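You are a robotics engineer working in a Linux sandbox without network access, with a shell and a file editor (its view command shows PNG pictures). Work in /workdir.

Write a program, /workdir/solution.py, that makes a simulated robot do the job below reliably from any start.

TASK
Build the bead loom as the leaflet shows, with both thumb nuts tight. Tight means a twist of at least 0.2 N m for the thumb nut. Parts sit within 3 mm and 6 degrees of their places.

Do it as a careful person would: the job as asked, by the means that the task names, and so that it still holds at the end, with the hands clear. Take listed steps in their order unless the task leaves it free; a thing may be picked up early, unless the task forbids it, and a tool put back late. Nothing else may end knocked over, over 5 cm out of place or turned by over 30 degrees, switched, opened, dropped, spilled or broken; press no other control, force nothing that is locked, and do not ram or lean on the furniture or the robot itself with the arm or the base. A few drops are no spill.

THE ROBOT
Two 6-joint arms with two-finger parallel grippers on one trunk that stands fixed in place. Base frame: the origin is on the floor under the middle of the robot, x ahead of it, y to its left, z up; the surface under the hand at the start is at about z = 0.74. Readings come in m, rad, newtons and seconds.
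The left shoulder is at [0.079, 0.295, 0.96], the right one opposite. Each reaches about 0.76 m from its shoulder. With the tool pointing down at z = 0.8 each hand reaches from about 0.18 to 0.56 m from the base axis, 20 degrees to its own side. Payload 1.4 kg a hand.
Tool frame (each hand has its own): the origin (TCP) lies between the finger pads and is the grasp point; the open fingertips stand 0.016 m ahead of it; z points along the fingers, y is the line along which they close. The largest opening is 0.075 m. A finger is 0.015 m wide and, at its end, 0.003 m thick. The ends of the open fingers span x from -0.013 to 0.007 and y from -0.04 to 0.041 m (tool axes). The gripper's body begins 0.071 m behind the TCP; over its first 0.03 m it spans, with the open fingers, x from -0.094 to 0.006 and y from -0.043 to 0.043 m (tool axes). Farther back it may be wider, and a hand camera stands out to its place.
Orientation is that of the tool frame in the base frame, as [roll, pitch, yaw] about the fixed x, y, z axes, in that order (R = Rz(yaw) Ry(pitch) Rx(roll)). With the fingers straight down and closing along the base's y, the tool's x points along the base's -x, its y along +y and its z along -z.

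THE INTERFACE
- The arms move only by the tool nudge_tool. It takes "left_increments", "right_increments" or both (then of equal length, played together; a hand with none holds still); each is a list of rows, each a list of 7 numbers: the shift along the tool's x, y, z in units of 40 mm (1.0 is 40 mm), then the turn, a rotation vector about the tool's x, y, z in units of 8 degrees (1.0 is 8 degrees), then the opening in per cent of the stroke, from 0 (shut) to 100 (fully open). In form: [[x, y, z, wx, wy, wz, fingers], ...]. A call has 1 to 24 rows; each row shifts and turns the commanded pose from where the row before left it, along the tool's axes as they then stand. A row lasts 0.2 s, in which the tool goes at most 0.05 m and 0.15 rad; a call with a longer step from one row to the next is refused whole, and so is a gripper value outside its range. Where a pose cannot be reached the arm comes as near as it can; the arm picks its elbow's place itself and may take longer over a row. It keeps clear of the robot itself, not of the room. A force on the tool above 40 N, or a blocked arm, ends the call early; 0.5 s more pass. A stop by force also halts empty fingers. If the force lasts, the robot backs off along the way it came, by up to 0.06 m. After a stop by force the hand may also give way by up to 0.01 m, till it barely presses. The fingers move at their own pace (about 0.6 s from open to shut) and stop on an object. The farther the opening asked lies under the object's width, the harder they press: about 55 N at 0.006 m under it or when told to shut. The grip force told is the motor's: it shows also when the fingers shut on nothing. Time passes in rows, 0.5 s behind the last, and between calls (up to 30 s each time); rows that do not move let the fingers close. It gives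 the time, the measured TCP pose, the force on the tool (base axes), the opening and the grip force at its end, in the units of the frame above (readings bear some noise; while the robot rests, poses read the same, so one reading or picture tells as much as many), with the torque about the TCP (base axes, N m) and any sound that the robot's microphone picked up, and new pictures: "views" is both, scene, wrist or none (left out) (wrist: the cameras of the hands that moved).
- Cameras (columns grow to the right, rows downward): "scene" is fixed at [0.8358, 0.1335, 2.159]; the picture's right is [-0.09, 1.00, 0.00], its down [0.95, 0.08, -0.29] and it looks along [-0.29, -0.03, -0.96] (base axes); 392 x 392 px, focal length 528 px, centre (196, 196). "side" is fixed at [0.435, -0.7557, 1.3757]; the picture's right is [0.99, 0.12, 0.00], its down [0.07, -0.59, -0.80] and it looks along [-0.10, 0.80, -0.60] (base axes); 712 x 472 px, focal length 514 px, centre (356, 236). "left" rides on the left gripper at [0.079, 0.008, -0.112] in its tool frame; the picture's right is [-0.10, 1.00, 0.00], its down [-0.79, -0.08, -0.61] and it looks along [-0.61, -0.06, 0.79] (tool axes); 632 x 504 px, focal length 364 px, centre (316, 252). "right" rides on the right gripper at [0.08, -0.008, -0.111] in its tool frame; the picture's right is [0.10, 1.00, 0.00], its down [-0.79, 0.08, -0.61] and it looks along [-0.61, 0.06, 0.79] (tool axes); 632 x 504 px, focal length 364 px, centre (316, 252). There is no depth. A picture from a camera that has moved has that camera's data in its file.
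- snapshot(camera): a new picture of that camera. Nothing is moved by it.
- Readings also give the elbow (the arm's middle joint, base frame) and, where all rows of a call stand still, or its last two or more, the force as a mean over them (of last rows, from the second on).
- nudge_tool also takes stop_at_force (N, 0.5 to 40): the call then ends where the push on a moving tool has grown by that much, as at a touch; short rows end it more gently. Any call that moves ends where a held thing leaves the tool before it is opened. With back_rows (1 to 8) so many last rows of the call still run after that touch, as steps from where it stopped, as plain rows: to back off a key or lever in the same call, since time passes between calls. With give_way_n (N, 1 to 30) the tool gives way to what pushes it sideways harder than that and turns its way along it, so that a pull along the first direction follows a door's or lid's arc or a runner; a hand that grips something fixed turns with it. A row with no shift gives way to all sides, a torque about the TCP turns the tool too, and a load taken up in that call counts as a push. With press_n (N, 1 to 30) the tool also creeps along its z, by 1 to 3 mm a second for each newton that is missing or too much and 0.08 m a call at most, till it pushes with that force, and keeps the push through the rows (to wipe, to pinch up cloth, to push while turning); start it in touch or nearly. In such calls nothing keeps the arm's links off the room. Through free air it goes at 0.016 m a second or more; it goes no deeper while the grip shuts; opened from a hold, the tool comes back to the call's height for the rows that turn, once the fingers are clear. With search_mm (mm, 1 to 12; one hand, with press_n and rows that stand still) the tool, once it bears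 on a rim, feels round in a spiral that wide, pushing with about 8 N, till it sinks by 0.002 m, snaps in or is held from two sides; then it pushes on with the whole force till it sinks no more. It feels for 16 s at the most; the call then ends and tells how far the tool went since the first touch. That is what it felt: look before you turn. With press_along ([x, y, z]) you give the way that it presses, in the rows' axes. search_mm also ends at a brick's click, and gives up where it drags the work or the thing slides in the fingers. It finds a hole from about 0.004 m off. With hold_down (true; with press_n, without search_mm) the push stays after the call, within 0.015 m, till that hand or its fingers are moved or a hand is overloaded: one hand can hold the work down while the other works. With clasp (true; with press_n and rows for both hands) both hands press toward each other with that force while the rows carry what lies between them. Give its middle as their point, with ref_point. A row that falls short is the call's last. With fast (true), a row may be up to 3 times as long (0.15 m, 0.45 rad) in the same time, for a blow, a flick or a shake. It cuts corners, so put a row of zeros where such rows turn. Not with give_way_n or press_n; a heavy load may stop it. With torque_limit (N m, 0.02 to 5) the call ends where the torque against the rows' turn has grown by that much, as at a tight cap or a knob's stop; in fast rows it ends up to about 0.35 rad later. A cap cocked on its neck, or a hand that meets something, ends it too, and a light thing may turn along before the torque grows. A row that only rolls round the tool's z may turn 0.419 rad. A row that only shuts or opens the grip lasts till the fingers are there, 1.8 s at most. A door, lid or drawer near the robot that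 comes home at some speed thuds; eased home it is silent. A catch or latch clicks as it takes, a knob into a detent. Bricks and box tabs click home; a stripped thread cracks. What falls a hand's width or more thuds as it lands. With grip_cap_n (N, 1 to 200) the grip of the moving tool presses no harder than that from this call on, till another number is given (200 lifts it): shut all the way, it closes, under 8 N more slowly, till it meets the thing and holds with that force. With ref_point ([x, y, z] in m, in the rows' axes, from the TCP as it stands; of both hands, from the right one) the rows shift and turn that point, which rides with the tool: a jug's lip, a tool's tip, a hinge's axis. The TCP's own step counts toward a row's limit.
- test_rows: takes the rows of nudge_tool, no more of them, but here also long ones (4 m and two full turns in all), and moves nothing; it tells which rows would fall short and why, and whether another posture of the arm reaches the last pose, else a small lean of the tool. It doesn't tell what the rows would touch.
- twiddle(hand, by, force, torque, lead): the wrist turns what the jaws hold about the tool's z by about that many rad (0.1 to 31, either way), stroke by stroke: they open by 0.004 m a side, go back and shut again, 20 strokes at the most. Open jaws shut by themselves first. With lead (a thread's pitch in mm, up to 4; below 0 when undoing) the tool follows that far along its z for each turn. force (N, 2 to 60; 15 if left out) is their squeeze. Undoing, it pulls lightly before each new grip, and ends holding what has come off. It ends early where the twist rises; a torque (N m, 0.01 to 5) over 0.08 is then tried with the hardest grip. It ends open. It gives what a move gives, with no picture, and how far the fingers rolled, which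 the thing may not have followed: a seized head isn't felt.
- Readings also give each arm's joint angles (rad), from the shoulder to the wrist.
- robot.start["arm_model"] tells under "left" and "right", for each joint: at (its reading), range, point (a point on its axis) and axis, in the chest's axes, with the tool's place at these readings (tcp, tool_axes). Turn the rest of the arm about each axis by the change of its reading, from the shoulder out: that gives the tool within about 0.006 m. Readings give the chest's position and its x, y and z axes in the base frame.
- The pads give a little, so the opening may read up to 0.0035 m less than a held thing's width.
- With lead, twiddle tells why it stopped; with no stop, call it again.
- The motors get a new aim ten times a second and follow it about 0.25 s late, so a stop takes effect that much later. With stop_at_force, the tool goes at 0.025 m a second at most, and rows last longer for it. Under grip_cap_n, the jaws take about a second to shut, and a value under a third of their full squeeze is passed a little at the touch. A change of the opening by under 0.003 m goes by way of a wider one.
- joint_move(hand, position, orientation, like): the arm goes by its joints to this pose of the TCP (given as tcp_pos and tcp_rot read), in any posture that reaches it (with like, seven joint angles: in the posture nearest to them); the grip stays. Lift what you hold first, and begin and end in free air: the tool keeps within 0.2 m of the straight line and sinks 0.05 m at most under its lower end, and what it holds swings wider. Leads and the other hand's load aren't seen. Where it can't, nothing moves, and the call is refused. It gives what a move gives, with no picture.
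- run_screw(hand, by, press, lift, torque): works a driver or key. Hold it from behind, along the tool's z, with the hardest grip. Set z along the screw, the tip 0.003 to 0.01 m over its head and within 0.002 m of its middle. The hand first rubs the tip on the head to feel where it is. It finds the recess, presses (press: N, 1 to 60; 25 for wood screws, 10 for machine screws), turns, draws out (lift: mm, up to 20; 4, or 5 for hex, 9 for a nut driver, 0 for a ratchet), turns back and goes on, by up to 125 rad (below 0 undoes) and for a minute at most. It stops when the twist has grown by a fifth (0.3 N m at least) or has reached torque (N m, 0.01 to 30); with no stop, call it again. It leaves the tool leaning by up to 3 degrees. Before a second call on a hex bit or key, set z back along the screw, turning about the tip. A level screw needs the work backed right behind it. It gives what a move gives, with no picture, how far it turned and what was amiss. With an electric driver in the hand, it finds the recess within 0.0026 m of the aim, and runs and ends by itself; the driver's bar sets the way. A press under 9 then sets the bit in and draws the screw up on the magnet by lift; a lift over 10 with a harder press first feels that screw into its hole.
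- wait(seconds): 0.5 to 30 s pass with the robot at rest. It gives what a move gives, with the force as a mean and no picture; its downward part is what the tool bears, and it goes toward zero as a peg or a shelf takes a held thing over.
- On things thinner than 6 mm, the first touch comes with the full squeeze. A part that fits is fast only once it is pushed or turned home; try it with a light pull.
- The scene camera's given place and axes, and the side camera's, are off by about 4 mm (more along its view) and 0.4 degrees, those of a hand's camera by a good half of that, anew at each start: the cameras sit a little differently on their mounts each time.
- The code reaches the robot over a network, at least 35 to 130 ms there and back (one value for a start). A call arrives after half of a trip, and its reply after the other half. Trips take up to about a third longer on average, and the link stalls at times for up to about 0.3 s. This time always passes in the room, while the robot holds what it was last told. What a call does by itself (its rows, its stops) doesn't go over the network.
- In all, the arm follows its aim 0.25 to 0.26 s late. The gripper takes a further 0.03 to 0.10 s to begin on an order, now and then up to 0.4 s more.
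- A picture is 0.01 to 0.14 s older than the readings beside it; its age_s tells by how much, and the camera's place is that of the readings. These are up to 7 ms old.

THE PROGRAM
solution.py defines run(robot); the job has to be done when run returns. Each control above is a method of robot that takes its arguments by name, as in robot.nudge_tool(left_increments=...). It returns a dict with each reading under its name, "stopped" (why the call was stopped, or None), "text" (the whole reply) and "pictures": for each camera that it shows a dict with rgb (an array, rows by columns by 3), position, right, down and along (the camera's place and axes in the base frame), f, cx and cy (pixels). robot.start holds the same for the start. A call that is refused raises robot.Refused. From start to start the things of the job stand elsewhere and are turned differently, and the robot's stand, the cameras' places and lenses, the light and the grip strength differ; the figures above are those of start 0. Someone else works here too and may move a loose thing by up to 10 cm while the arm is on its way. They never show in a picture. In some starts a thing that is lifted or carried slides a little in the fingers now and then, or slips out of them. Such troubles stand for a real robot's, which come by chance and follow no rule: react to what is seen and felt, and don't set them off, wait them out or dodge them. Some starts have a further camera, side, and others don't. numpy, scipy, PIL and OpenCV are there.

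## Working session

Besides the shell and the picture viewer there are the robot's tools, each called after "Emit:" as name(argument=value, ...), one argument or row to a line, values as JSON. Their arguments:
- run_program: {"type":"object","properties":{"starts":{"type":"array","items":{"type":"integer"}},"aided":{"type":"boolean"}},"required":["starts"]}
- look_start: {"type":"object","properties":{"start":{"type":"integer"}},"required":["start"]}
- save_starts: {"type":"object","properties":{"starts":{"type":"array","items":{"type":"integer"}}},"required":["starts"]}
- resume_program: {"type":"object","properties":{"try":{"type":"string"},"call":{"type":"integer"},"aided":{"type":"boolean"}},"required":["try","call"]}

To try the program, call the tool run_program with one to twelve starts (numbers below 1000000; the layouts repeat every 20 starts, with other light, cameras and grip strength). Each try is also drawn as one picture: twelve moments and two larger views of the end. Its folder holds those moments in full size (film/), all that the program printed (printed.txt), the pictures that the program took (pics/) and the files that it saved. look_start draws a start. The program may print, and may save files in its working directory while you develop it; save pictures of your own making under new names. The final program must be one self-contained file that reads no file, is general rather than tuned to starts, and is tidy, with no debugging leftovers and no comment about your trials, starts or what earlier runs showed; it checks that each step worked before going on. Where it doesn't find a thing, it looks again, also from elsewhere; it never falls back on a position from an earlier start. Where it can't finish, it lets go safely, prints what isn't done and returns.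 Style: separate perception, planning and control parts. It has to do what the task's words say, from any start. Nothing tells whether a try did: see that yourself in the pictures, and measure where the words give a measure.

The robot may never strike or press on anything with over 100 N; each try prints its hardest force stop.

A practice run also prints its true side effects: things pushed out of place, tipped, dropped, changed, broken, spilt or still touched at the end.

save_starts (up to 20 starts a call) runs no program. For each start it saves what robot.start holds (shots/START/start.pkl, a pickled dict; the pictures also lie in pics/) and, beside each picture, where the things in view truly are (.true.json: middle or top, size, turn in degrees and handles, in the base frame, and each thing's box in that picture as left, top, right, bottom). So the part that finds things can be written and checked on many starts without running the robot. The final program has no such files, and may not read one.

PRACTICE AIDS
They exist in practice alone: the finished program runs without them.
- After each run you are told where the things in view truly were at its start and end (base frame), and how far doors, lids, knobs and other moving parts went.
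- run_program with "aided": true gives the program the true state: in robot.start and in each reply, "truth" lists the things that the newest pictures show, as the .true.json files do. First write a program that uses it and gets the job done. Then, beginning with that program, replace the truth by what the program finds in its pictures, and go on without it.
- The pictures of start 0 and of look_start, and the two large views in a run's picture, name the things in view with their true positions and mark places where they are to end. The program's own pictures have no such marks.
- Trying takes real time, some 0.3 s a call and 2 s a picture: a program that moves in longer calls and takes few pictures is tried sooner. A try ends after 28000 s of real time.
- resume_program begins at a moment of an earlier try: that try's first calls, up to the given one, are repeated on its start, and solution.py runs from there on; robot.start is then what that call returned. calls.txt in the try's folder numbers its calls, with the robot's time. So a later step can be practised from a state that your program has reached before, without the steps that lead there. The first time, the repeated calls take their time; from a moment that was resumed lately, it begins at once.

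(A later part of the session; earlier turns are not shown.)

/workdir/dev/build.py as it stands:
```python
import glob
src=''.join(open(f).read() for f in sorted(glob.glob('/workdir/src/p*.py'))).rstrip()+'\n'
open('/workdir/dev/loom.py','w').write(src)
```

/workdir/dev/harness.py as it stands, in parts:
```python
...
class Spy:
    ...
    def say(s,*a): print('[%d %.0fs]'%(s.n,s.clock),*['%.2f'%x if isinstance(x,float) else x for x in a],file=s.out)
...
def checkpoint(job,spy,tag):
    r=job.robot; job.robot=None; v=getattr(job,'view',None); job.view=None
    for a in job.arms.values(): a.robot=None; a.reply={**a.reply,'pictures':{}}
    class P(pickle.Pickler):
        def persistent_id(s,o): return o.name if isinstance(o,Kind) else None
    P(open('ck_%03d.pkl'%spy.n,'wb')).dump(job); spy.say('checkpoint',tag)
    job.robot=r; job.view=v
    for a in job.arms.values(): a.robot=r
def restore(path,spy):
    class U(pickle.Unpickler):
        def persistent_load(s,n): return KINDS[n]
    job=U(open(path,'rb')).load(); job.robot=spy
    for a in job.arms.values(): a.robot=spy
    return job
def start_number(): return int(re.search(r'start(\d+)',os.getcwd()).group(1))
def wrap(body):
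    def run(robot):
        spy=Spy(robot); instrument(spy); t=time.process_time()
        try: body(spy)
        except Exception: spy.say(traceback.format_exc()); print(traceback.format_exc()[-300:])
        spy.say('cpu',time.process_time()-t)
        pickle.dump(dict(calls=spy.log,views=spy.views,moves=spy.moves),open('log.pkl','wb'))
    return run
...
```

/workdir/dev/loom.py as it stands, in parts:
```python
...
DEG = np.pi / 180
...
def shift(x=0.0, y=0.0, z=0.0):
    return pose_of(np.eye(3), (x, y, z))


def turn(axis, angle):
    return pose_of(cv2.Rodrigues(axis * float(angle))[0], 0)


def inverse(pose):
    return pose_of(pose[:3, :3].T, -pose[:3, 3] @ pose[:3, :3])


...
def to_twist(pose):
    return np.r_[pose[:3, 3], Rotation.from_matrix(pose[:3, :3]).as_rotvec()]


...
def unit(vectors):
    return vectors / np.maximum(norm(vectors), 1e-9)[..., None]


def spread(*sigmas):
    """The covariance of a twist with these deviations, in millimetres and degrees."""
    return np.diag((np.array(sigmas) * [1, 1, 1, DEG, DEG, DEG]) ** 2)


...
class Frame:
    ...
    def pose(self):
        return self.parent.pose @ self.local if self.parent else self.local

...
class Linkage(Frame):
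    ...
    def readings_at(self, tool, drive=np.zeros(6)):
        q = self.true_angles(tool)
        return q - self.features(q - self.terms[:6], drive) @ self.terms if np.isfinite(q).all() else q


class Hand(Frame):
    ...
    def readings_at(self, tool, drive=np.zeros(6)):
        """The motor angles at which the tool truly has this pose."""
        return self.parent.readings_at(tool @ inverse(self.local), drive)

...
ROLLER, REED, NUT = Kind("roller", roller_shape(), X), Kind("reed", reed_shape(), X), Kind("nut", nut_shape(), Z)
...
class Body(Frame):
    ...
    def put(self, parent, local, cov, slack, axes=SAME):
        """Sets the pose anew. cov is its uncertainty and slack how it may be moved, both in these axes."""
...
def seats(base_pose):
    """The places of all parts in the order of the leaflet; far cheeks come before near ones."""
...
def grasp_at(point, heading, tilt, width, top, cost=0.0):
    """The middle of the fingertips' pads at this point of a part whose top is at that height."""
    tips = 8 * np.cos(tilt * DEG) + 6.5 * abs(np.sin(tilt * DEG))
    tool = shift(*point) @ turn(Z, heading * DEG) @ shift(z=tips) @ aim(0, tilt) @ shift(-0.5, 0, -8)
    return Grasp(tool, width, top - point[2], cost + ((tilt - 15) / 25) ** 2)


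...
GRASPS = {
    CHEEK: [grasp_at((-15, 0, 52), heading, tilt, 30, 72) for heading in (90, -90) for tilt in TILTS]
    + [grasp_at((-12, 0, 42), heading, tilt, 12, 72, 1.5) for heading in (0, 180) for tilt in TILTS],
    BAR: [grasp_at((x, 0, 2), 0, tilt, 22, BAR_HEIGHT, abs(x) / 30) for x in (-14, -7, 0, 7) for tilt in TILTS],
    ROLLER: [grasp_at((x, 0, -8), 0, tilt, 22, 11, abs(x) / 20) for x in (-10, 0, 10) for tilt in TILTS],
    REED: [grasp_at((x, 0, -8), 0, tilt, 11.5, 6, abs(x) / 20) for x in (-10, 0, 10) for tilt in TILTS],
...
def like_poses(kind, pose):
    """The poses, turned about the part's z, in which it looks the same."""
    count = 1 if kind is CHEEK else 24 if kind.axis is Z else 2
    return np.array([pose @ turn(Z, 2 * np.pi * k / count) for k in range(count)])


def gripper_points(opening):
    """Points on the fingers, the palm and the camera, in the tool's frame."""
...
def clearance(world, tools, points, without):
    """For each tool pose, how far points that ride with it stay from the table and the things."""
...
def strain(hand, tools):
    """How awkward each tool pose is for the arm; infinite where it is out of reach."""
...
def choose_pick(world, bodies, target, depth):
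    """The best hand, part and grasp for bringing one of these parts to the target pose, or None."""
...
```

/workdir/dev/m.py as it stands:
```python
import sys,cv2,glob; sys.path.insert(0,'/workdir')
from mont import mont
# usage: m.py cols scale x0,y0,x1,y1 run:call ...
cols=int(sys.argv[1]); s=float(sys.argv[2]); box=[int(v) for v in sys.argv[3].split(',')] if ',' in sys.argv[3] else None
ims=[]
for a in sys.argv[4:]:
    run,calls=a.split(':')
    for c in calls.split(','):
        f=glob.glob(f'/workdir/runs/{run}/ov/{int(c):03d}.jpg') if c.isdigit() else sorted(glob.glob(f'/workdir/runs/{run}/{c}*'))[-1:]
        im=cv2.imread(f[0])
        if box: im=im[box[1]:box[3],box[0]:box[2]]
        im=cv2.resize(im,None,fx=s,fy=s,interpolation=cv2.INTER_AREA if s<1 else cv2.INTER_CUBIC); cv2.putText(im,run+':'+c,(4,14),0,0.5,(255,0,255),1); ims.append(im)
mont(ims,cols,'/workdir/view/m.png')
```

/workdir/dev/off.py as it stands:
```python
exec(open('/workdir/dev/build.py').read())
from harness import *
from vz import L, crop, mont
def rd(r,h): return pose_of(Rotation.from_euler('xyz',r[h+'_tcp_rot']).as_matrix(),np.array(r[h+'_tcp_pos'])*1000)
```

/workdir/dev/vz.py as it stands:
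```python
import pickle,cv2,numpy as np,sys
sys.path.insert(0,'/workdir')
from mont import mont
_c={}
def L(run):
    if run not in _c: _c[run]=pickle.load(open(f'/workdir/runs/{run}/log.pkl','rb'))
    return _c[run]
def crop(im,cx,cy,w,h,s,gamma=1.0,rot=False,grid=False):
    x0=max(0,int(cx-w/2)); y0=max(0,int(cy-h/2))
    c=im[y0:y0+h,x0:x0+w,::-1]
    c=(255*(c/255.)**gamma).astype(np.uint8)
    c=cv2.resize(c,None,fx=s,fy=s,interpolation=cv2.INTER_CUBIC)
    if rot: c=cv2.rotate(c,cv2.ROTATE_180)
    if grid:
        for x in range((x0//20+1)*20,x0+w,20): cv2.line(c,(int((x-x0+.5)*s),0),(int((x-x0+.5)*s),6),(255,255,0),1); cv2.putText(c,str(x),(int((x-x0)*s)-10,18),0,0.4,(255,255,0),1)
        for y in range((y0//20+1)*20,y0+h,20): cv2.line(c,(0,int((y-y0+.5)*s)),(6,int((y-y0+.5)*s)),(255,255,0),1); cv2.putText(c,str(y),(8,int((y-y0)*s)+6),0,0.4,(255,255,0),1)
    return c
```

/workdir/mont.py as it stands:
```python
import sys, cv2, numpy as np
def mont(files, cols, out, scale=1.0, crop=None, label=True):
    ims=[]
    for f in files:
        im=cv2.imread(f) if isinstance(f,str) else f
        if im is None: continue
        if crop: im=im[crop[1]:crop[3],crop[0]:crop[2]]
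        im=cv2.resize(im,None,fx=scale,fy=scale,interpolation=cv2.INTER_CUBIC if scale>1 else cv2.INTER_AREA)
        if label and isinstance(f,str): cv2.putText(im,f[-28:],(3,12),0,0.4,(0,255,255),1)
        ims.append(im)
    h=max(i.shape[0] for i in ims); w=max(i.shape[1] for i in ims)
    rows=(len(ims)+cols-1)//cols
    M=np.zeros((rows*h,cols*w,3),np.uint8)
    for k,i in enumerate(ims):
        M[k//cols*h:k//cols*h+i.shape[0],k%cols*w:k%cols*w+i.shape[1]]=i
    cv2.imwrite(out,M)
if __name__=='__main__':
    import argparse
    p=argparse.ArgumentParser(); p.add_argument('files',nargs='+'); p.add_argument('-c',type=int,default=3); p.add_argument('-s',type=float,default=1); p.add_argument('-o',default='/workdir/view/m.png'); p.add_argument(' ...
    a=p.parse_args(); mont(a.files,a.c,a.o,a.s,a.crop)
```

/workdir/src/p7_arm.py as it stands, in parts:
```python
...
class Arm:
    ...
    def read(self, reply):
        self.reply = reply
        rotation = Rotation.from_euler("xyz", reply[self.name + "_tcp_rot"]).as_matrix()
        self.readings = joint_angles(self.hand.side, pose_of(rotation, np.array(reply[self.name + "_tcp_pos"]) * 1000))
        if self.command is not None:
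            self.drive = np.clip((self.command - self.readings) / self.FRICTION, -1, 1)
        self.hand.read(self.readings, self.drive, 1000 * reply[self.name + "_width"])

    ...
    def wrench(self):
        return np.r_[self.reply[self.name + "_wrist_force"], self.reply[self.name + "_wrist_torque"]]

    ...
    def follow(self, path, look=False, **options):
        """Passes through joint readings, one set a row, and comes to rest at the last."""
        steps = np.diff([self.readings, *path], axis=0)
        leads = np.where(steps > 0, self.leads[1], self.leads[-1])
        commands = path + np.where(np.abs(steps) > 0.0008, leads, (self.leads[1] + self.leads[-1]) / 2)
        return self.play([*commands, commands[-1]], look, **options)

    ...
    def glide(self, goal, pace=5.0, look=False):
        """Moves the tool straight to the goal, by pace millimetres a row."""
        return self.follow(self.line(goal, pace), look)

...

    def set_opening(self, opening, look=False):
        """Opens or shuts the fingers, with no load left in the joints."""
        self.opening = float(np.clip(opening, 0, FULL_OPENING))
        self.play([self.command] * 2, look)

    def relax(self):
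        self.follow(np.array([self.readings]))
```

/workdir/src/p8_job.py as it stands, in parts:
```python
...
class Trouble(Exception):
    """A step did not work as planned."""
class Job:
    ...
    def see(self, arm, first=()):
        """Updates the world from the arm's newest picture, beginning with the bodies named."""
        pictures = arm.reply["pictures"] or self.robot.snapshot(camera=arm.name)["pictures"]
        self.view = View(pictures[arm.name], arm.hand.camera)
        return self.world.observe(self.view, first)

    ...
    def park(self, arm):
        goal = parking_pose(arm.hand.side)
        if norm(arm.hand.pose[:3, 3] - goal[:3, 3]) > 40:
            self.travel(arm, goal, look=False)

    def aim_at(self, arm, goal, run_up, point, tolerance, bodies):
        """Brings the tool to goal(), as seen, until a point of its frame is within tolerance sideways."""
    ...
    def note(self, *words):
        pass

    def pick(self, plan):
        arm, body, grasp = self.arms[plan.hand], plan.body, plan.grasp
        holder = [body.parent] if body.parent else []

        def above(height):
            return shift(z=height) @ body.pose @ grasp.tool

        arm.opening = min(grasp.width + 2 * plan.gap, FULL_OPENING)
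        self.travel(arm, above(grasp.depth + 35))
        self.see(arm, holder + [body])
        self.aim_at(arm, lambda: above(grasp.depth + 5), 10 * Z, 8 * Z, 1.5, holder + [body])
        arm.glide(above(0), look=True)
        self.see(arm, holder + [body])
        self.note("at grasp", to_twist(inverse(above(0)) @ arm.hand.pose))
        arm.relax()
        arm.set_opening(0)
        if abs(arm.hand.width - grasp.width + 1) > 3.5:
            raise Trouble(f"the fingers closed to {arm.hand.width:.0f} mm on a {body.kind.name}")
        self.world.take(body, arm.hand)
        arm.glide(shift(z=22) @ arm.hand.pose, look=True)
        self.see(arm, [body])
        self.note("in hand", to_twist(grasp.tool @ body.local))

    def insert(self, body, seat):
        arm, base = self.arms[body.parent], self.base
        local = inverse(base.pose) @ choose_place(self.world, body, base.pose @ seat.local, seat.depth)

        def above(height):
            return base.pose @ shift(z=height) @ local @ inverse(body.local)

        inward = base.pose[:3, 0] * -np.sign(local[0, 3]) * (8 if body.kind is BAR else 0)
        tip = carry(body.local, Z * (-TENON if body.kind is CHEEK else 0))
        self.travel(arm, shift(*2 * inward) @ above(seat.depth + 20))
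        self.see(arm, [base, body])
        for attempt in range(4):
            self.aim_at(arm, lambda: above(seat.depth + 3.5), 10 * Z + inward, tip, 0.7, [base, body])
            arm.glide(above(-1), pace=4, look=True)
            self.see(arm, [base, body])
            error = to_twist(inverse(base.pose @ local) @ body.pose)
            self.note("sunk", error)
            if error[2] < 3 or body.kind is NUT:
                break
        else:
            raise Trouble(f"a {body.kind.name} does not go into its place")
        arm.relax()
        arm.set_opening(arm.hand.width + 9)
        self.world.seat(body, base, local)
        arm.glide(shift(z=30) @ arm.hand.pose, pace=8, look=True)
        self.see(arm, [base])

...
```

```bash
cd /workdir/dev; cat > t12.py <<'E'
from off import *
np.set_printoptions(precision=0,suppress=True,linewidth=200,formatter={'float':'{:4.0f}'.format})
run=sys.argv[1]; lo,hi=int(sys.argv[2]),int(sys.argv[3])
for n,h,fn,q0,c0,C,q,w,wd in L(run)['moves']:
    if lo<=n<=hi and fn in('settle','glide'):
        v=C[-2]-C[-3] if len(C)>2 else 0*q
        print(n,h[0],fn[:3],'e',(C[-1]-q)*1e3,'v',v*1e3,'dq',(q-q0)*1e3,'F',w[:3])
E
python t12.py 011_start10 9 132 | head -64
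```

```text
11 l set e [  13   10   16  -18   17   17] v [   4    7    8  -15    5    5] dq [ -10   74   69 -117  -18   -5] F [   1    1    1]
12 l gli e [   7    6   20  -23   14    2] v [   1   10   11  -23    2    0] dq [  -2   58   51 -108   10   -0] F [   1   -0    2]
15 l gli e [   1  -16  -15    5   -0    0] v [   0  -10  -10   19    0    0] dq [   1  -60  -43  107    1    1] F [   0   -1   -2]
18 l set e [   3   21   13  -19   12    9] v [   4    4    8  -12    5    5] dq [  11   14   46  -68    6   16] F [   1    0    1]
19 l set e [   8   23   -1  -11   17   13] v [   4    4    7  -12    5    5] dq [  -5    0   16  -11   -8   -8] F [   1    1   -0]
20 l set e [   7   18    8  -15   16   10] v [   4    4    7  -12    5    5] dq [   0    6  -15    7    3    5] F [  -0    1    0]
21 l set e [   6   14   12  -19   10    7] v [   4    4    7  -12    5    5] dq [   2    1   -3    2    8   -0] F [   1    1    1]
22 l gli e [   1   15   18  -24  -10   -2] v [  -0    5    8  -14   -1   -0] dq [  -2   19   29  -50   -8   -2] F [   0   -0    4]
25 l gli e [   2  -40   -1    4   -0   -2] v [  -0   -8  -17   25   -0   -0] dq [  -2  -18  -74  107   -0   -0] F [  -2    0   -2]
28 l set e [   5   17   10  -17   17   11] v [   4    7    8  -15    5    5] dq [  -1   54   76 -135   -8   -4] F [   0    1    2]
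29 l gli e [   6    7   15  -14   17    3] v [   0   12   10  -22    1    0] dq [  -5   67   48 -112    3   -3] F [   0    0    2]
32 l gli e [  -2  -17  -17    7    1   -0] v [  -0  -10  -10   19   -0   -0] dq [   2  -58  -41  104   -0   -1] F [  -0   -0   -2]
35 l set e [   6   21   15  -16   14    9] v [   4    5    7  -12    5    5] dq [   4   19   29  -58    1    6] F [   0    1    2]
36 l set e [   9   22    6  -11   17   14] v [   4    5    7  -12    5    5] dq [  -2    0   10   -4   -2   -3] F [   1    0    2]
37 l set e [   8   18   10  -13   14   13] v [   4    5    7  -12    5    5] dq [   3    5   -7    4    5    4] F [   0    1    1]
38 l gli e [   3   40   30  -53    2    4] v [   0    5    6  -11   -0    0] dq [  -2    4   12  -16   -2   -2] F [   0   -1   10]
39 l set e [   9   14   19  -16   16   10] v [   4    5    7  -12    5    5] dq [  -0    1  -20   21   -2    5] F [   0   -0    2]
40 l set e [   8   15    8  -14   17   11] v [   4    5    7  -12    5    5] dq [   3   -4   15   -4    1   -2] F [   1    0    1]
41 l set e [   7   18   11  -19   16    7] v [   4    5    7  -12    5    5] dq [  -0   -4   -7    6    3    4] F [  -0    1    0]
42 l set e [   7   19    9  -11   15   11] v [   4    5    7  -12    5    5] dq [  -0    0    2  -11    0   -6] F [   1   -0    2]
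43 l set e [   9   16   10  -20   19   16] v [   4    5    7  -12    5    5] dq [  -2    4   -2   13   -6   -3] F [  -0    1   -0]
44 l gli e [   4   17   16  -27    6   16] v [   0    5    6  -13    1    1] dq [  -2   24   25  -56   -1    2] F [  -1   -0    4]
47 l gli e [   2  -26  -18    9    2    0] v [  -0  -10  -16   26   -0   -0] dq [  -1  -40  -53  106    1   -0] F [   0    0   -1]
51 r set e [   8   18   10   -7   14   13] v [   4    5    7  -12    5    5] dq [   1   47   69 -115    2   -2] F [  -0   -1    1]
52 r gli e [  -0   16   14   -6    2   -2] v [  -0    8    8  -17    0   -0] dq [   0   42   43  -89   -1    2] F [   0   -1    2]
55 r gli e [   1  -27  -19    6    0    2] v [  -0   -8   -9   16   -0   -0] dq [  -1  -36  -34   88    0   -2] F [  -1   -0   -1]
58 r set e [   7   17   25  -22   14   10] v [   4    4    9  -12    5    5] dq [   5   13   34  -47    5   18] F [   1   -0    1]
59 r gli e [   1   21   18  -19    2   -2] v [   0    4    9  -13    0   -0] dq [  -0   13   50  -62   -0   -0] F [   1    0    2]
62 r gli e [  -0  -26  -26   16    1   -2] v [  -0   -5  -21   26   -0   -0] dq [   0  -22  -63   98   -1    1] F [  -0   -0   -2]
65 r set e [  10   21    8   -7   15   13] v [   4    6    7  -13    5    5] dq [ -10   44   70 -115   -5  -19] F [  -0   -1    1]
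66 r gli e [   0   24    2   -1   -3   -4] v [   1   10    7  -16    0    0] dq [   4   44   47  -90    5    5] F [   1   -0    2]
69 r gli e [   1  -24  -21    7    1    2] v [  -0   -8   -9   16   -0   -0] dq [  -1  -39  -32   88   -1   -2] F [   0   -1   -2]
72 r set e [   3   18   17  -13   13    5] v [   4    4    7  -11    5    5] dq [   7   17   32  -57    2   22] F [   1   -1    1]
73 r set e [   4   15    9   -9   13    6] v [   4    4    8  -11    5    5] dq [  -4    0   13   -6   -1   -4] F [   0    0    4]
74 r set e [   0   13    6  -17   11    6] v [   4    4    8  -11    5    5] dq [   3   -0    0    9    2   -1] F [   0   -0    4]
75 r set e [  -1   14    2   -9    6    6] v [   4    4    8  -11    5    5] dq [  -1   -3   -1  -12    4   -1] F [   0    0    0]
76 r gli e [  -7   33   30  -42  -14   -4] v [  -1    6    6  -12   -1   -0] dq [  -4    4    2  -19   -4   -0] F [  -0   -0    8]
77 r set e [  -2   12   -2   -0   11    8] v [   4    4    8  -11    5    5] dq [   2   -0   -2   15   -5   -2] F [   1    0    0]
78 r set e [  -1   12    9   -7   12   10] v [   4    4    8  -11    5    5] dq [  -0   -2  -14   11    1   -2] F [   1    1    0]
79 r set e [   3    9   17  -11   14    9] v [   4    4    8  -11    5    5] dq [  -4    1   -2    4    0    4] F [   0    1    1]
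80 r set e [   3    9   19  -13    8    6] v [   4    4    8  -11    5    5] dq [   1   -1    2    1    7    1] F [   1   -1    1]
81 r set e [   6    7   16  -13   12    7] v [   4    4    8  -11    5    5] dq [  -1   -0    8   -3   -6   -2] F [   2    1    0]
82 r gli e [   1   19   13  -16    2   -5] v [   0    4    7  -12    0   -0] dq [   0    8   39  -56   -2    1] F [   0   -0    2]
83 r set e [   3    9   17  -13    9    7] v [   4    4    8  -11    5    5] dq [   4  -11  -39   55    5   -1] F [   1   -0    0]
84 r gli e [  -2   17   19  -20   -2   -3] v [  -0    5    6  -11   -0   -0] dq [  -2   15   32  -50   -1   -0] F [   0    0    1]
87 r gli e [  -2  -23  -32   23   -1   -2] v [  -0   -8  -18   25   -0   -0] dq [   0  -34  -45   90   -1   -1] F [  -1   -2   -2]
90 l set e [   8   24   14  -16   10    8] v [   4    6    4  -10    5    5] dq [  -0   55   15  -81   12    4] F [   0    0    2]
91 l set e [   8   23   12  -14   13    9] v [   4    6    4  -10    5    5] dq [  -0    7    2    1   -4   -4] F [  -0    1    1]
92 l gli e [   2   23    8  -10   -1   -3] v [  -0    8    3  -10   -0   -1] dq [  -2   22   16  -36    1   -1] F [  -1   -0    2]
95 l gli e [   1  -31  -24   16   -0   -3] v [  -0   -7   -5   12   -0   -0] dq [  -0  -31   -9   57    0    1] F [   0   -0   -2]
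97 l set e [  -9   19   10  -17  -13  -10] v [  -6    4   13  -15   -5   -5] dq [ -31    1   71  -82   -3  -28] F [  -0    0    1]
98 l set e [  -1   21    1   -9   -2   -3] v [  -6    4   13  -15   -5   -5] dq [ -13   -3    8  -10  -13   -6] F [   0   -1    0]
99 l set e [  -1   21    4  -18   -4   -9] v [  -6    4   13  -15   -5   -5] dq [   3   -1   -7   10    8   10] F [  -0   -0    1]
100 l set e [  -3   24    2  -13   -6   -5] v [  -6    4   13  -15   -5   -5] dq [   2   -2    3  -10    1   -7] F [   0   -0    0]
101 l gli e [   2   35   22  -48    4    5] v [   0    8    4  -11    0    1] dq [   2   39   14  -48   -0    0] F [  -2   -0    6]
102 l set e [  -4   17    2  -10   -6   -5] v [  -6    4   13  -15   -5   -5] dq [   1  -29  -17   48    3    4] F [   0   -1    0]
103 l set e [  -5   19   12  -24  -10   -5] v [  -6    4   13  -15   -5   -6] dq [  -0   -7  -10   16    1   -2] F [  -0    0    1]
104 l gli e [   0   26    7  -19   -1    1] v [  -0    7    5  -12   -0    0] dq [   1   42   45  -94    0    2] F [   0    1    1]
107 l gli e [   1  -19  -30   15    2    3] v [  -0  -12  -11   24   -0   -0] dq [   0  -58  -24   93    1   -1] F [  -0    0   -2]
111 r set e [   9   19    7  -13   13   10] v [   4   12    4  -16    5    5] dq [   0  104   24 -117    3  -30] F [   0   -1    2]
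112 r set e [   3   24   -6   -3    8    3] v [   4   12    4  -16    5    5] dq [   8    1    7  -10    8   10] F [   0   -1    2]
113 r set e [   9   22   -2  -11   11   11] v [   4   12    4  -16    5    5] dq [  -6    5   -8   13   -4  -10] F [  -0   -0    2]
114 r set e [   6   13    5   -2   11    7] v [   4   12    4  -16    5    5] dq [   4   10  -11  -12    1    6] F [  -0   -1    2]
115 r gli e [  -5   21    0   -1   -2  -14] v [  -1   12    5  -16   -0   -1] dq [  -4   32   18  -51    0   -2] F [  -0   -0    2]
```

```bash
cd /workdir; python - <<'E'
s=open('src/p7_arm.py').read()
s=s.replace('''    def set_opening(self''','''    def wiggle(self, goal, radius):
        """Pulls the tool round the goal in a growing spiral, so that a part on a rim slides into its hole."""
        angles = np.arange(1, 19) * 60 * DEG
        radii = np.linspace(0.25, 1, len(angles)) * radius
        poses = [shift(r * np.cos(a), r * np.sin(a)) @ goal for r, a in zip(radii, angles)] + [goal]
        self.follow(np.array([self.hand.readings_at(pose) for pose in poses]), look=True)

    def set_opening(self''')
open('src/p7_arm.py','w').write(s)
s=open('src/p8_job.py').read()
a=s.index("        for attempt in range(4):\n            self.aim_at(arm, lambda: above(seat.depth + 3.5)"); b=s.index("        arm.relax()\n        arm.set_opening(arm.hand.width + 9)")
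s=s[:a]+'''
        def height():
            self.see(arm, [base, body])
            self.note("at", to_twist(inverse(base.pose @ local) @ body.pose) * [1, 1, 1, 57, 57, 57], arm.wrench()[:3])
            return (inverse(base.pose @ local) @ body.pose)[2, 3]

        for attempt in range(3):
            self.aim_at(arm, lambda: above(seat.depth + 3.5), 10 * Z + inward, tip, 1.1, [base, body])
            if body.kind is NUT:
                return arm, local, above, height
            now, stuck = seat.depth + 3.5, 0
            while now > 1.5 and stuck < 3:
                aim, before = max(min(now - 11, now * 2 - 2 * seat.depth), -6), now
                if stuck:
                    self.note("wiggle")
                    arm.wiggle(above(now - 8), 4 + 3 * stuck)
                else:
                    arm.glide(above(aim), pace=4, look=True)
                now = height()
                stuck = (stuck + 1) * (now > before - 3 if stuck else now > max(aim, 0) + 4)
            if now <= 1.5:
                break
        else:
            raise Trouble(f"a {body.kind.name} does not go into its place")
'''+s[b:]
open('src/p8_job.py','w').write(s)
E
python dev/build.py
cat > solution.py <<'E'
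import sys; sys.path.insert(0,'/workdir/dev')
from harness import *
def body(spy):
    s=start_number(); spy.n={10:135,18:109}[s]
    job=restore(f'/workdir/runs/011_start{s}/ck_{spy.n:03d}.pkl',spy)
    GRASPS[NUT][:]=GRASPS[NUT][:1]
    seat=seats(job.base.pose)[6]; base=job.base
    free=[b for b in job.world.bodies if b.kind is NUT]
    plan=choose_pick(job.world,free,base.pose@seat.local,seat.depth)
    for h,a in job.arms.items():
        if h is not plan.hand: job.park(a)
    job.pick(plan); nut=plan.body
    def place(world,body,target,depth):
        ends=like_poses(NUT,target); tools=ends@inverse(body.local)
        want=turn(Z,45*DEG)[:3,:3]@unit((base.pose-target)[:3,3]*[1,1,0])
        return ends[(-tools[:,:3,0]@want).argmax()]
    loom.choose_place=place
    arm,local,above,height=job.insert(nut,seat)
    arm.glide(above(7),pace=3,look=True); h=height(); checkpoint(job,spy,'on stud')
    arm.wiggle(above(h-6),6); h=height()
    r=spy.twiddle(hand=arm.name,by=6.3,lead=1.0); spy.say(r['text']); arm.read(r); height()
    r=spy.twiddle(hand=arm.name,by=12.6,lead=1.0); spy.say(r['text']); arm.read(r); height()
run=wrap(body)
E
```

```text
(no output)
```

Emit:
resume_program(
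  try="011_start10",
  call=135,
  aided=true,
)

```text
start 10: the program ran to its end; ended at 408 s after 16 calls; force stops 0; side effects: loom bar0 is still touched; loom nut1 is still touched; picture: runs/012_start10/film.png
truly, at the start (base frame, m): loom base middle [0.48, 0.03, 0.766], turned -90.0 degrees; loom cheek middle [0.332, 0.312, 0.785], turned 2.0 degrees; loom cheek middle [0.334, 0.264, 0.785], turned 2.0 degrees; warp roller middle [0.561, 0.296, 0.76], turned -96.0 degrees; spring reed middle [0.556, 0.248, 0.76], turned -96.0 degrees; clamp bar middle [0.558, 0.402, 0.745], turned 71.0 degrees; teal thread spool middle [0.589, -0.35, 0.758], turned 103.0 degrees; loom cheek middle [0.405, -0.211, 0.785], turned 2.0 degrees; loom cheek middle [0.407, -0.259, 0.785], turned 2.0 degrees; warp roller middle [0.566, -0.216, 0.76], turned -89.0 degrees; spring reed middle [0.567, -0.265, 0.76], turned -89.0 degrees; clamp bar middle [0.302, -0.372, 0.745], turned -25.0 degrees; red thread spool middle [0.464, 0.361, 0.758], turned 81.0 degrees; thumb nut middle [0.587, 0.05, 0.747], turned -110.0 degrees; thumb nut middle [0.327, 0.2, 0.747], turned -123.0 degrees; cheek stand middle [0.415, -0.235, 0.748], turned 2.0 degrees
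truly, at the end (base frame, m): loom base middle [0.483, 0.028, 0.766], turned -91.0 degrees; loom cheek middle [0.439, 0.145, 0.787], turned 89.0 degrees; loom cheek middle [0.529, 0.144, 0.787], turned 89.0 degrees; warp roller middle [0.561, 0.296, 0.76], turned -96.0 degrees; spring reed middle [0.556, 0.248, 0.76], turned -96.0 degrees; clamp bar middle [0.483, 0.11, 0.775], turned 89.0 degrees; teal thread spool middle [0.589, -0.35, 0.758], turned 103.0 degrees; loom cheek middle [0.526, -0.088, 0.787], turned -91.0 degrees; loom cheek middle [0.436, -0.087, 0.787], turned -91.0 degrees; warp roller middle [0.566, -0.216, 0.76], turned -89.0 degrees; spring reed middle [0.567, -0.265, 0.76], turned -89.0 degrees; clamp bar middle [0.482, -0.053, 0.775], turned -91.0 degrees; red thread spool middle [0.464, 0.361, 0.758], turned 81.0 degrees; thumb nut middle [0.587, 0.05, 0.747], turned -110.0 degrees; thumb nut middle [0.484, 0.11, 0.793], turned 138.0 degrees; roller rest middle [0.558, 0.273, 0.751], turned -96.0 degrees
```

```bash
cd /workdir; grep -v "^left_\|^right_\|^chest\|^clock" runs/012_start10/log.txt | cut -c1-420 | tail -28; python dev/m.py 3 0.75 130,60,830,560 012_start10:144,146,147,148,149,150 ; ls runs/012_start10/ov
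```

```text
[139 330s] aim [1.2 0.2 0.5] 0.46
[140 331s]    see l nut 0.77/86 | bad:  | hand [ 0.2  0.6 -0.1]
[140 331s] at grasp [ 0.8  0.4  0.9  0.  -0.   0. ]
[143 335s]    see l nut 0.74/56 | bad:  | hand [-0.1  0.  -0. ]
[143 335s] in hand [0.2 0.3 1.3 0.1 0.  0. ]
[144 341s]    see l base 0.82/224 nut 0.69/54 | bad:  | hand [ 0.3 -0.1  0.3]
[145 343s]    see l base 0.85/184 nut 0.65/54 | bad:  | hand [-0.3  1.  -0.7]
[145 343s] aim [ 0.8 -0.6  1.1] 0.68
[146 345s]    see l base 0.88/143 nut 0.74/55 | bad: bar 0.49/78 | hand [ 0.  -0.8  0.4]
[146 345s] at [ 1.6 -0.9  7.  -3.9 -5.2 -0.3] [ 0.1 -0.3  1. ]
[146 345s] checkpoint on stud
[147 350s]    see l base 0.86/137 nut 0.75/55 | bad: bar 0.49/66 | hand [1.1 0.1 0.2]
[147 350s] at [ 0.5 -1.   5.1 -0.1 -0.8  0.5] [ 5.8 -2.5  0.2]
[148 380s] !! twiddle the arm has no room for the strokes | fingers rolled: 1.745 strokes: 4 stopped: the arm has no room for the strokes
[148 380s] clock: 380.2
fingers rolled: 1.745
strokes: 4
stopped: the arm has no room for the strokes
[149 380s]    see l base 0.72/151 nut 0.73/56 | bad: bar 0.53/57 | hand [ 0.8 -3.   1.2]
[149 380s] at [ -0.3  -1.2   5.9  -1.4  -2.3 -86.5] [ 3.5 -2.2  0.6]
[150 408s] !! twiddle the arm has no room for the strokes | fingers rolled: 0.052 strokes: 3 stopped: the arm has no room for the strokes
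[150 408s] clock: 408.3
fingers rolled: 0.052
strokes: 3
stopped: the arm has no room for the strokes
[151 408s]    see l base 0.62/235 nut 0.67/56 | bad: bar 0.53/51 | hand [-0.5 -2.6  0.8]
[151 408s] at [  -0.1   -0.8    5.2   -1.    -3.  -101.4] [ 2.2  0.1 -0.8]
[151 408s] cpu 2.39
138.jpg
139.jpg
140.jpg
143.jpg
144.jpg
145.jpg
146.jpg
147.jpg
149.jpg
151.jpgTraceback (most recent call last):
  File "/workdir/dev/m.py", line 10, in <module>
    im=cv2.imread(f[0])
                  ~^^^
IndexError: list index out of range
```

```bash
cd /workdir; python dev/m.py 3 0.75 130,60,830,560 012_start10:140,145,146,147,149,151
```

```text
(no output)
```

View /workdir/view/m.png

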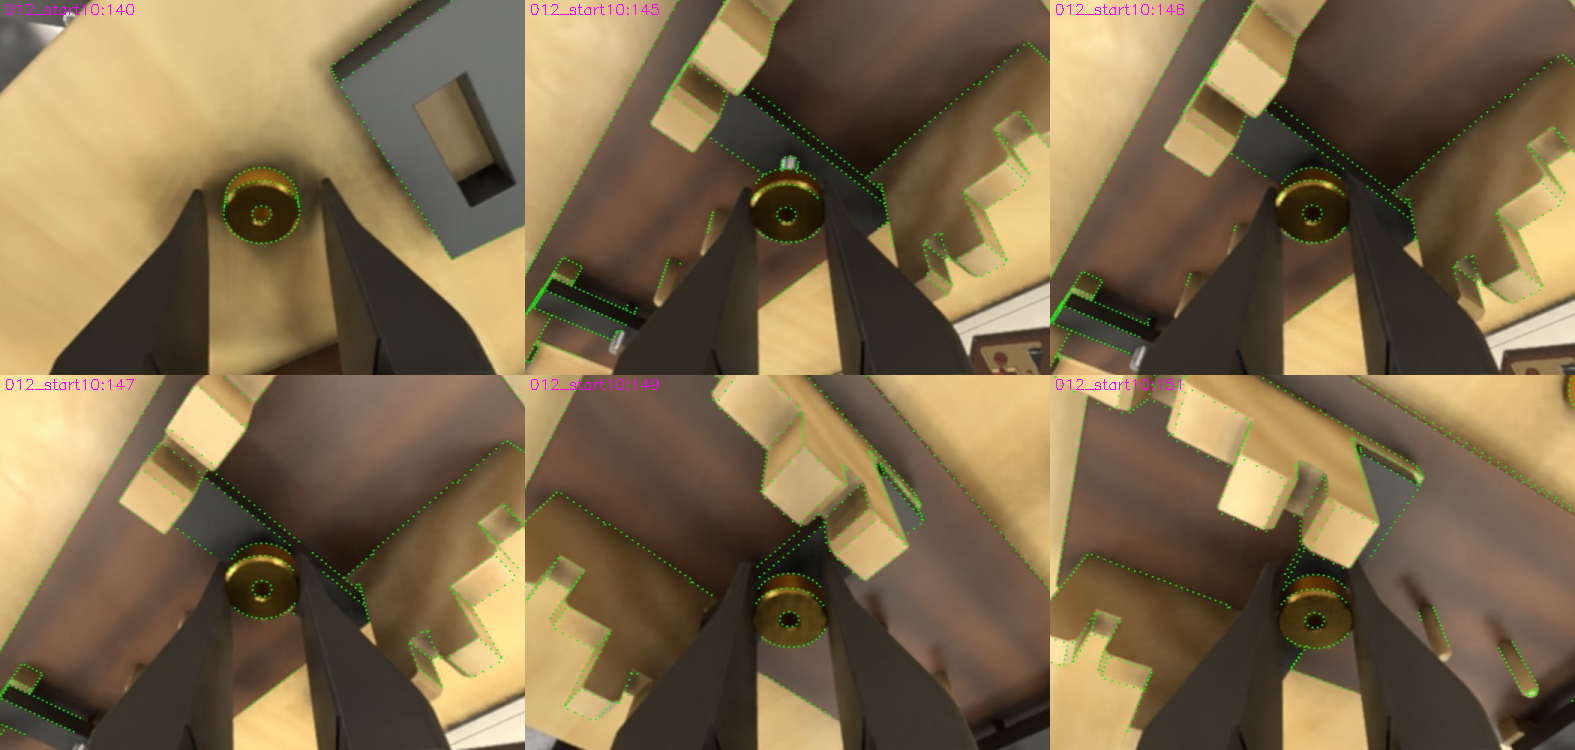

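```bash
cd /workdir; cat > solution.py <<'E'
import sys; sys.path.insert(0,'/workdir/dev')
from harness import *
def body(spy):
    spy.n=146
    job=restore(f'/workdir/runs/012_start10/ck_146.pkl',spy); w=job.world; base=job.base
    nut=[b for b in w.bodies if isinstance(b.parent,Hand)][0]; arm=job.arms[nut.parent]; hand=arm.hand
    seat=seats(base.pose)[6]
    def tr():
        t=[t for t in arm.reply['truth'] if 'nut' in t['name'] and t['centre'][2]>.77]; b=[t for t in arm.reply['truth'] if 'base' in t['name']]
        return [(x['centre'],x['yaw']) for x in t+b]
    def tool(hd,h): return shift(*(base.pose@seat.local)[:3,3])@shift(z=h)@grasp_at((0,0,4),hd,0,26,13).tool
    hs=np.arange(-180,180,10); T=np.array([tool(h,0) for h in hs])
    spy.say(np.c_[hs,clearance(w,T,gripper_points(36),[nut]),strain(hand,T)].T)
    h=6; h0,h1=-25,-155
    def arc(a,b,h,n): return np.array([hand.readings_at(tool(x,h)) for x in np.linspace(a,b,n+1)[1:]])
    arm.follow(arc(-45,h1,h-3,14),look=True,grip_cap_n=8); job.see(arm,[base,nut]); spy.say('turned',tr(),arm.wrench()*[1,1,1,10,10,10])
    for k in range(17):
        arm.set_opening(36); 
        w.seat(nut,base,inverse(base.pose)@nut.pose) if k==0 else None
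        nut.put(base,shift(z=h)@seat.local,spread(.3,.3,2,.5,.5,.5),spread(0,0,2,0,0,0))
        arm.follow(arc(h1,h0,h,16),look=True); job.see(arm,[base,nut]); h=(inverse(base.pose@seat.local)@nut.pose)[2,3]
        spy.say('back h',h,'off',(hand.pose-tool(h0,h))[:3,3],tr()); 
        if k%2: checkpoint(job,spy,k)
        arm.set_opening(0)
        arm.follow(arc(h0,h1,h-1,16),look=True,torque_limit=0.25); job.see(arm,[base]); spy.say('turned',tr(),arm.wrench()*[1,1,1,10,10,10],arm.reply[arm.name+'_gripper_force'])
        if arm.reply['stopped']: break
run=wrap(body)
E
```

```text
(no output)
```

Emit:
resume_program(
  try="012_start10",
  call=146,
  aided=true,
)

```text
start 10: the program ran to its end; ended at 561 s after 69 calls; force stops 0; side effects: loom nut1 is still touched; picture: runs/013_start10/film.png
truly, at the start (base frame, m): loom base middle [0.48, 0.03, 0.766], turned -90.0 degrees; loom cheek middle [0.332, 0.312, 0.785], turned 2.0 degrees; loom cheek middle [0.334, 0.264, 0.785], turned 2.0 degrees; warp roller middle [0.561, 0.296, 0.76], turned -96.0 degrees; spring reed middle [0.556, 0.248, 0.76], turned -96.0 degrees; clamp bar middle [0.558, 0.402, 0.745], turned 71.0 degrees; teal thread spool middle [0.589, -0.35, 0.758], turned 103.0 degrees; loom cheek middle [0.405, -0.211, 0.785], turned 2.0 degrees; loom cheek middle [0.407, -0.259, 0.785], turned 2.0 degrees; warp roller middle [0.566, -0.216, 0.76], turned -89.0 degrees; spring reed middle [0.567, -0.265, 0.76], turned -89.0 degrees; clamp bar middle [0.302, -0.372, 0.745], turned -25.0 degrees; red thread spool middle [0.464, 0.361, 0.758], turned 81.0 degrees; thumb nut middle [0.587, 0.05, 0.747], turned -110.0 degrees; thumb nut middle [0.327, 0.2, 0.747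], turned -123.0 degrees; cheek stand middle [0.415, -0.235, 0.748], turned 2.0 degrees
truly, at the end (base frame, m): loom base middle [0.479, 0.025, 0.766], turned -90.0 degrees; loom cheek middle [0.433, 0.141, 0.787], turned 90.0 degrees; loom cheek middle [0.523, 0.141, 0.787], turned 90.0 degrees; warp roller middle [0.561, 0.296, 0.76], turned -96.0 degrees; spring reed middle [0.556, 0.248, 0.76], turned -96.0 degrees; clamp bar middle [0.478, 0.107, 0.775], turned 92.0 degrees; teal thread spool middle [0.589, -0.35, 0.758], turned 103.0 degrees; loom cheek middle [0.525, -0.091, 0.787], turned -90.0 degrees; loom cheek middle [0.435, -0.091, 0.787], turned -90.0 degrees; warp roller middle [0.566, -0.216, 0.76], turned -89.0 degrees; spring reed middle [0.567, -0.265, 0.76], turned -89.0 degrees; clamp bar middle [0.48, -0.057, 0.775], turned -90.0 degrees; red thread spool middle [0.464, 0.361, 0.758], turned 81.0 degrees; thumb nut middle [0.587, 0.05, 0.747], turned -110.0 degrees; thumb nut middle [0.478, 0.107, 0.787], turned -146.0 degrees; roller rest middle [0.558, 0.273, 0.751], turned -96.0 degrees
```

```bash
cd /workdir; grep -v " see \|checkp" runs/013_start10/log.txt | cut -c1-220 | sed 's/0\.766//; s/  */ /g'
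```

```text
[146 0s] [[-180. -170. -160. -150. -140. -130. -120. -110. -100. -90. -80. -70. -60. -50. -40. -30. -20. -10. 0. 10. 20. 30. 40. 50. 60. 70. 80. 90.
 100. 110. 120. 130. 140. 150. 160. 170. ]
 [ -0.8 -1.9 -0.9 0.5 3.5 3.6 3.6 3.6 3.6 3.7 3.7 3.7 3.7 3.7 3.4 0.5 -1.2 -1.8 -0.7 -0.7 0.9 3.6 -0.6 -0.2 -4.4 -0.7 -0.7 3.7
 -0.8 -0.8 -4.8 0.2 -0.8 3.7 1.6 -0.8]
 [ inf inf inf inf 2.7 0.4 0.2 0.2 0.1 0.1 0.1 0.1 0.2 0.3 0.3 0.4 0.4 0.4 0.3 0.2 0.1 0.1 0.1 0.2 0.2 0.3 0.8 3.9
 inf inf inf inf inf inf inf inf]]
[147 349s] !! nudge_tool None | left hand out of reach, approached as far as the arm can: row 16 (row 16: joint 6 at its end (1 is at the shoulder); short by 0.0 m and 0.105 rad) left joints allow a turn about the tool's
[147 349s] turned [([0.48, 0.112, 0.793], 121.0), ([0.48, 0.03, ], -90.0)] [ 3.6 -2.3 -1.6 -0.7 0.3 0.7]
[149 355s] back h 6.09 off [-4.5 -3.9 1.5] [([0.48, 0.112, 0.793], 120.0), ([0.48, 0.03, ], -90.0)]
[151 362s] turned [([0.481, 0.111, 0.792], -7.0), ([0.48, 0.029, ], -90.0)] [ 2.5 -1.4 0.3 -1. -0.4 0.5] 6.90
[153 368s] back h 6.16 off [-2.6 -4.4 1.3] [([0.481, 0.111, 0.792], -7.0), ([0.48, 0.029, ], -90.0)]
[155 374s] turned [([0.48, 0.111, 0.792], -135.0), ([0.48, 0.029, ], -90.0)] [ 3.5 -1.2 -0.9 -0.5 -0.3 0.4] 5.80
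[157 380s] back h 5.72 off [-1.9 -4.4 3. ] [([0.48, 0.111, 0.792], -135.0), ([0.48, 0.029, ], -90.0)]
[159 387s] turned [([0.48, 0.11, 0.791], 97.0), ([0.48, 0.028, ], -90.0)] [ 2.3 -1.2 1.5 -0.6 0. 0.5] 7.80
[161 393s] back h 5.52 off [-1.2 -3.8 2.7] [([0.48, 0.11, 0.791], 97.0), ([0.48, 0.028, ], -90.0)]
[163 399s] turned [([0.48, 0.11, 0.791], -29.0), ([0.48, 0.028, ], -90.0)] [ 3.6 -2.2 -0.8 -0.7 0.3 0.4] 7.10
[165 405s] back h 4.80 off [-1.6 -2.9 4.1] [([0.48, 0.11, 0.791], -30.0), ([0.48, 0.028, ], -90.0)]
[167 412s] turned [([0.48, 0.11, 0.791], -158.0), ([0.48, 0.028, ], -90.0)] [ 2.8 -1.3 0.2 -0.1 0.7 0.8] 7.90
[169 418s] back h 5.97 off [-1.3 -3.9 2.1] [([0.48, 0.11, 0.791], -159.0), ([0.48, 0.028, ], -90.0)]
[171 424s] turned [([0.48, 0.11, 0.79], 74.0), ([0.48, 0.028, ], -90.0)] [ 1.3 -0.6 -1.4 -0.9 -0.6 0.5] 9.00
[173 430s] back h 4.51 off [ 0.2 -2.7 5.2] [([0.48, 0.11, 0.79], 73.0), ([0.48, 0.028, ], -90.0)]
[175 437s] turned [([0.48, 0.109, 0.79], -46.0), ([0.48, 0.027, ], -90.0)] [ 2.5 -0.8 1.1 -0.5 -0.2 0.2] 5.40
[177 443s] back h 5.12 off [-1.1 -3.1 3.3] [([0.48, 0.109, 0.79], -47.0), ([0.48, 0.027, ], -90.0)]
[179 449s] turned [([0.48, 0.109, 0.79], -174.0), ([0.48, 0.027, ], -90.0)] [ 2.7 -1.6 0. -1. -0.1 0.5] 6.90
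[181 455s] back h 4.80 off [-1.9 -4.4 3. ] [([0.48, 0.109, 0.79], -175.0), ([0.48, 0.027, ], -90.0)]
[183 462s] turned [([0.48, 0.109, 0.789], 60.0), ([0.48, 0.027, ], -90.0)] [ 2.5 -1.4 -1.2 -0.3 -0.4 0.7] 7.70
[185 468s] back h 4.50 off [-0.8 -3.2 4.4] [([0.48, 0.109, 0.789], 59.0), ([0.48, 0.027, ], -90.0)]
[187 474s] turned [([0.479, 0.109, 0.789], -68.0), ([0.48, 0.027, ], -90.0)] [ 3. -1.7 -0.8 -1. -0.3 0.4] 7.00
[189 480s] back h 3.43 off [-2. -4. 5.] [([0.479, 0.109, 0.789], -69.0), ([0.48, 0.027, ], -90.0)]
[191 486s] turned [([0.479, 0.108, 0.789], 164.0), ([0.479, 0.026, ], -90.0)] [ 1.8 -1.8 1.1 -0.4 0.1 0.7] 9.10
[193 492s] back h 2.66 off [-1.4 -2.9 5.5] [([0.479, 0.108, 0.789], 164.0), ([0.479, 0.026, ], -90.0)]
[195 498s] turned [([0.479, 0.108, 0.788], 43.0), ([0.479, 0.026, ], -90.0)] [ 3.8 -2.9 -0.1 -0.7 0. 0.1] 6.40
[197 504s] back h 2.53 off [ 1.5 -4.9 4.9] [([0.479, 0.108, 0.788], 43.0), ([0.479, 0.026, ], -90.0)]
[199 511s] turned [([0.479, 0.108, 0.788], -84.0), ([0.479, 0.026, ], -90.0)] [ 2.7 -1.4 0.5 -0.8 -0.1 0.5] 6.60
[201 517s] back h 2.39 off [-2.4 -4.3 4.2] [([0.479, 0.108, 0.788], -84.0), ([0.479, 0.026, ], -90.0)]
[203 523s] turned [([0.479, 0.107, 0.788], 154.0), ([0.479, 0.025, ], -90.0)] [ 3.4 -1.5 -0.4 -0.5 -0.5 0.6] 6.00
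[205 529s] back h 1.37 off [ 0.3 -4.6 5.8] [([0.479, 0.107, 0.788], 153.0), ([0.479, 0.025, ], -90.0)]
[207 536s] turned [([0.479, 0.107, 0.787], 25.0), ([0.479, 0.025, ], -90.0)] [ 1.7 -2. 0.7 -0.9 -0.2 0.6] 9.40
[209 542s] back h 0.72 off [-0.9 -4.6 5.5] [([0.479, 0.107, 0.787], 24.0), ([0.479, 0.025, ], -90.0)]
[211 548s] turned [([0.478, 0.107, 0.787], -100.0), ([0.479, 0.025, ], -90.0)] [ 1.8 -1.8 0.8 -0.1 0.3 0.9] 10.00
[213 554s] back h 0.58 off [ 2.6 -5.9 6.1] [([0.478, 0.107, 0.787], -100.0), ([0.479, 0.025, ], -90.0)]
[215 561s] turned [([0.478, 0.107, 0.787], -146.0), ([0.479, 0.025, ], -90.0)] [ 3.5 -1.8 -0.3 0.1 0.6 0.6] 8.40
[215 561s] cpu 9.74
```

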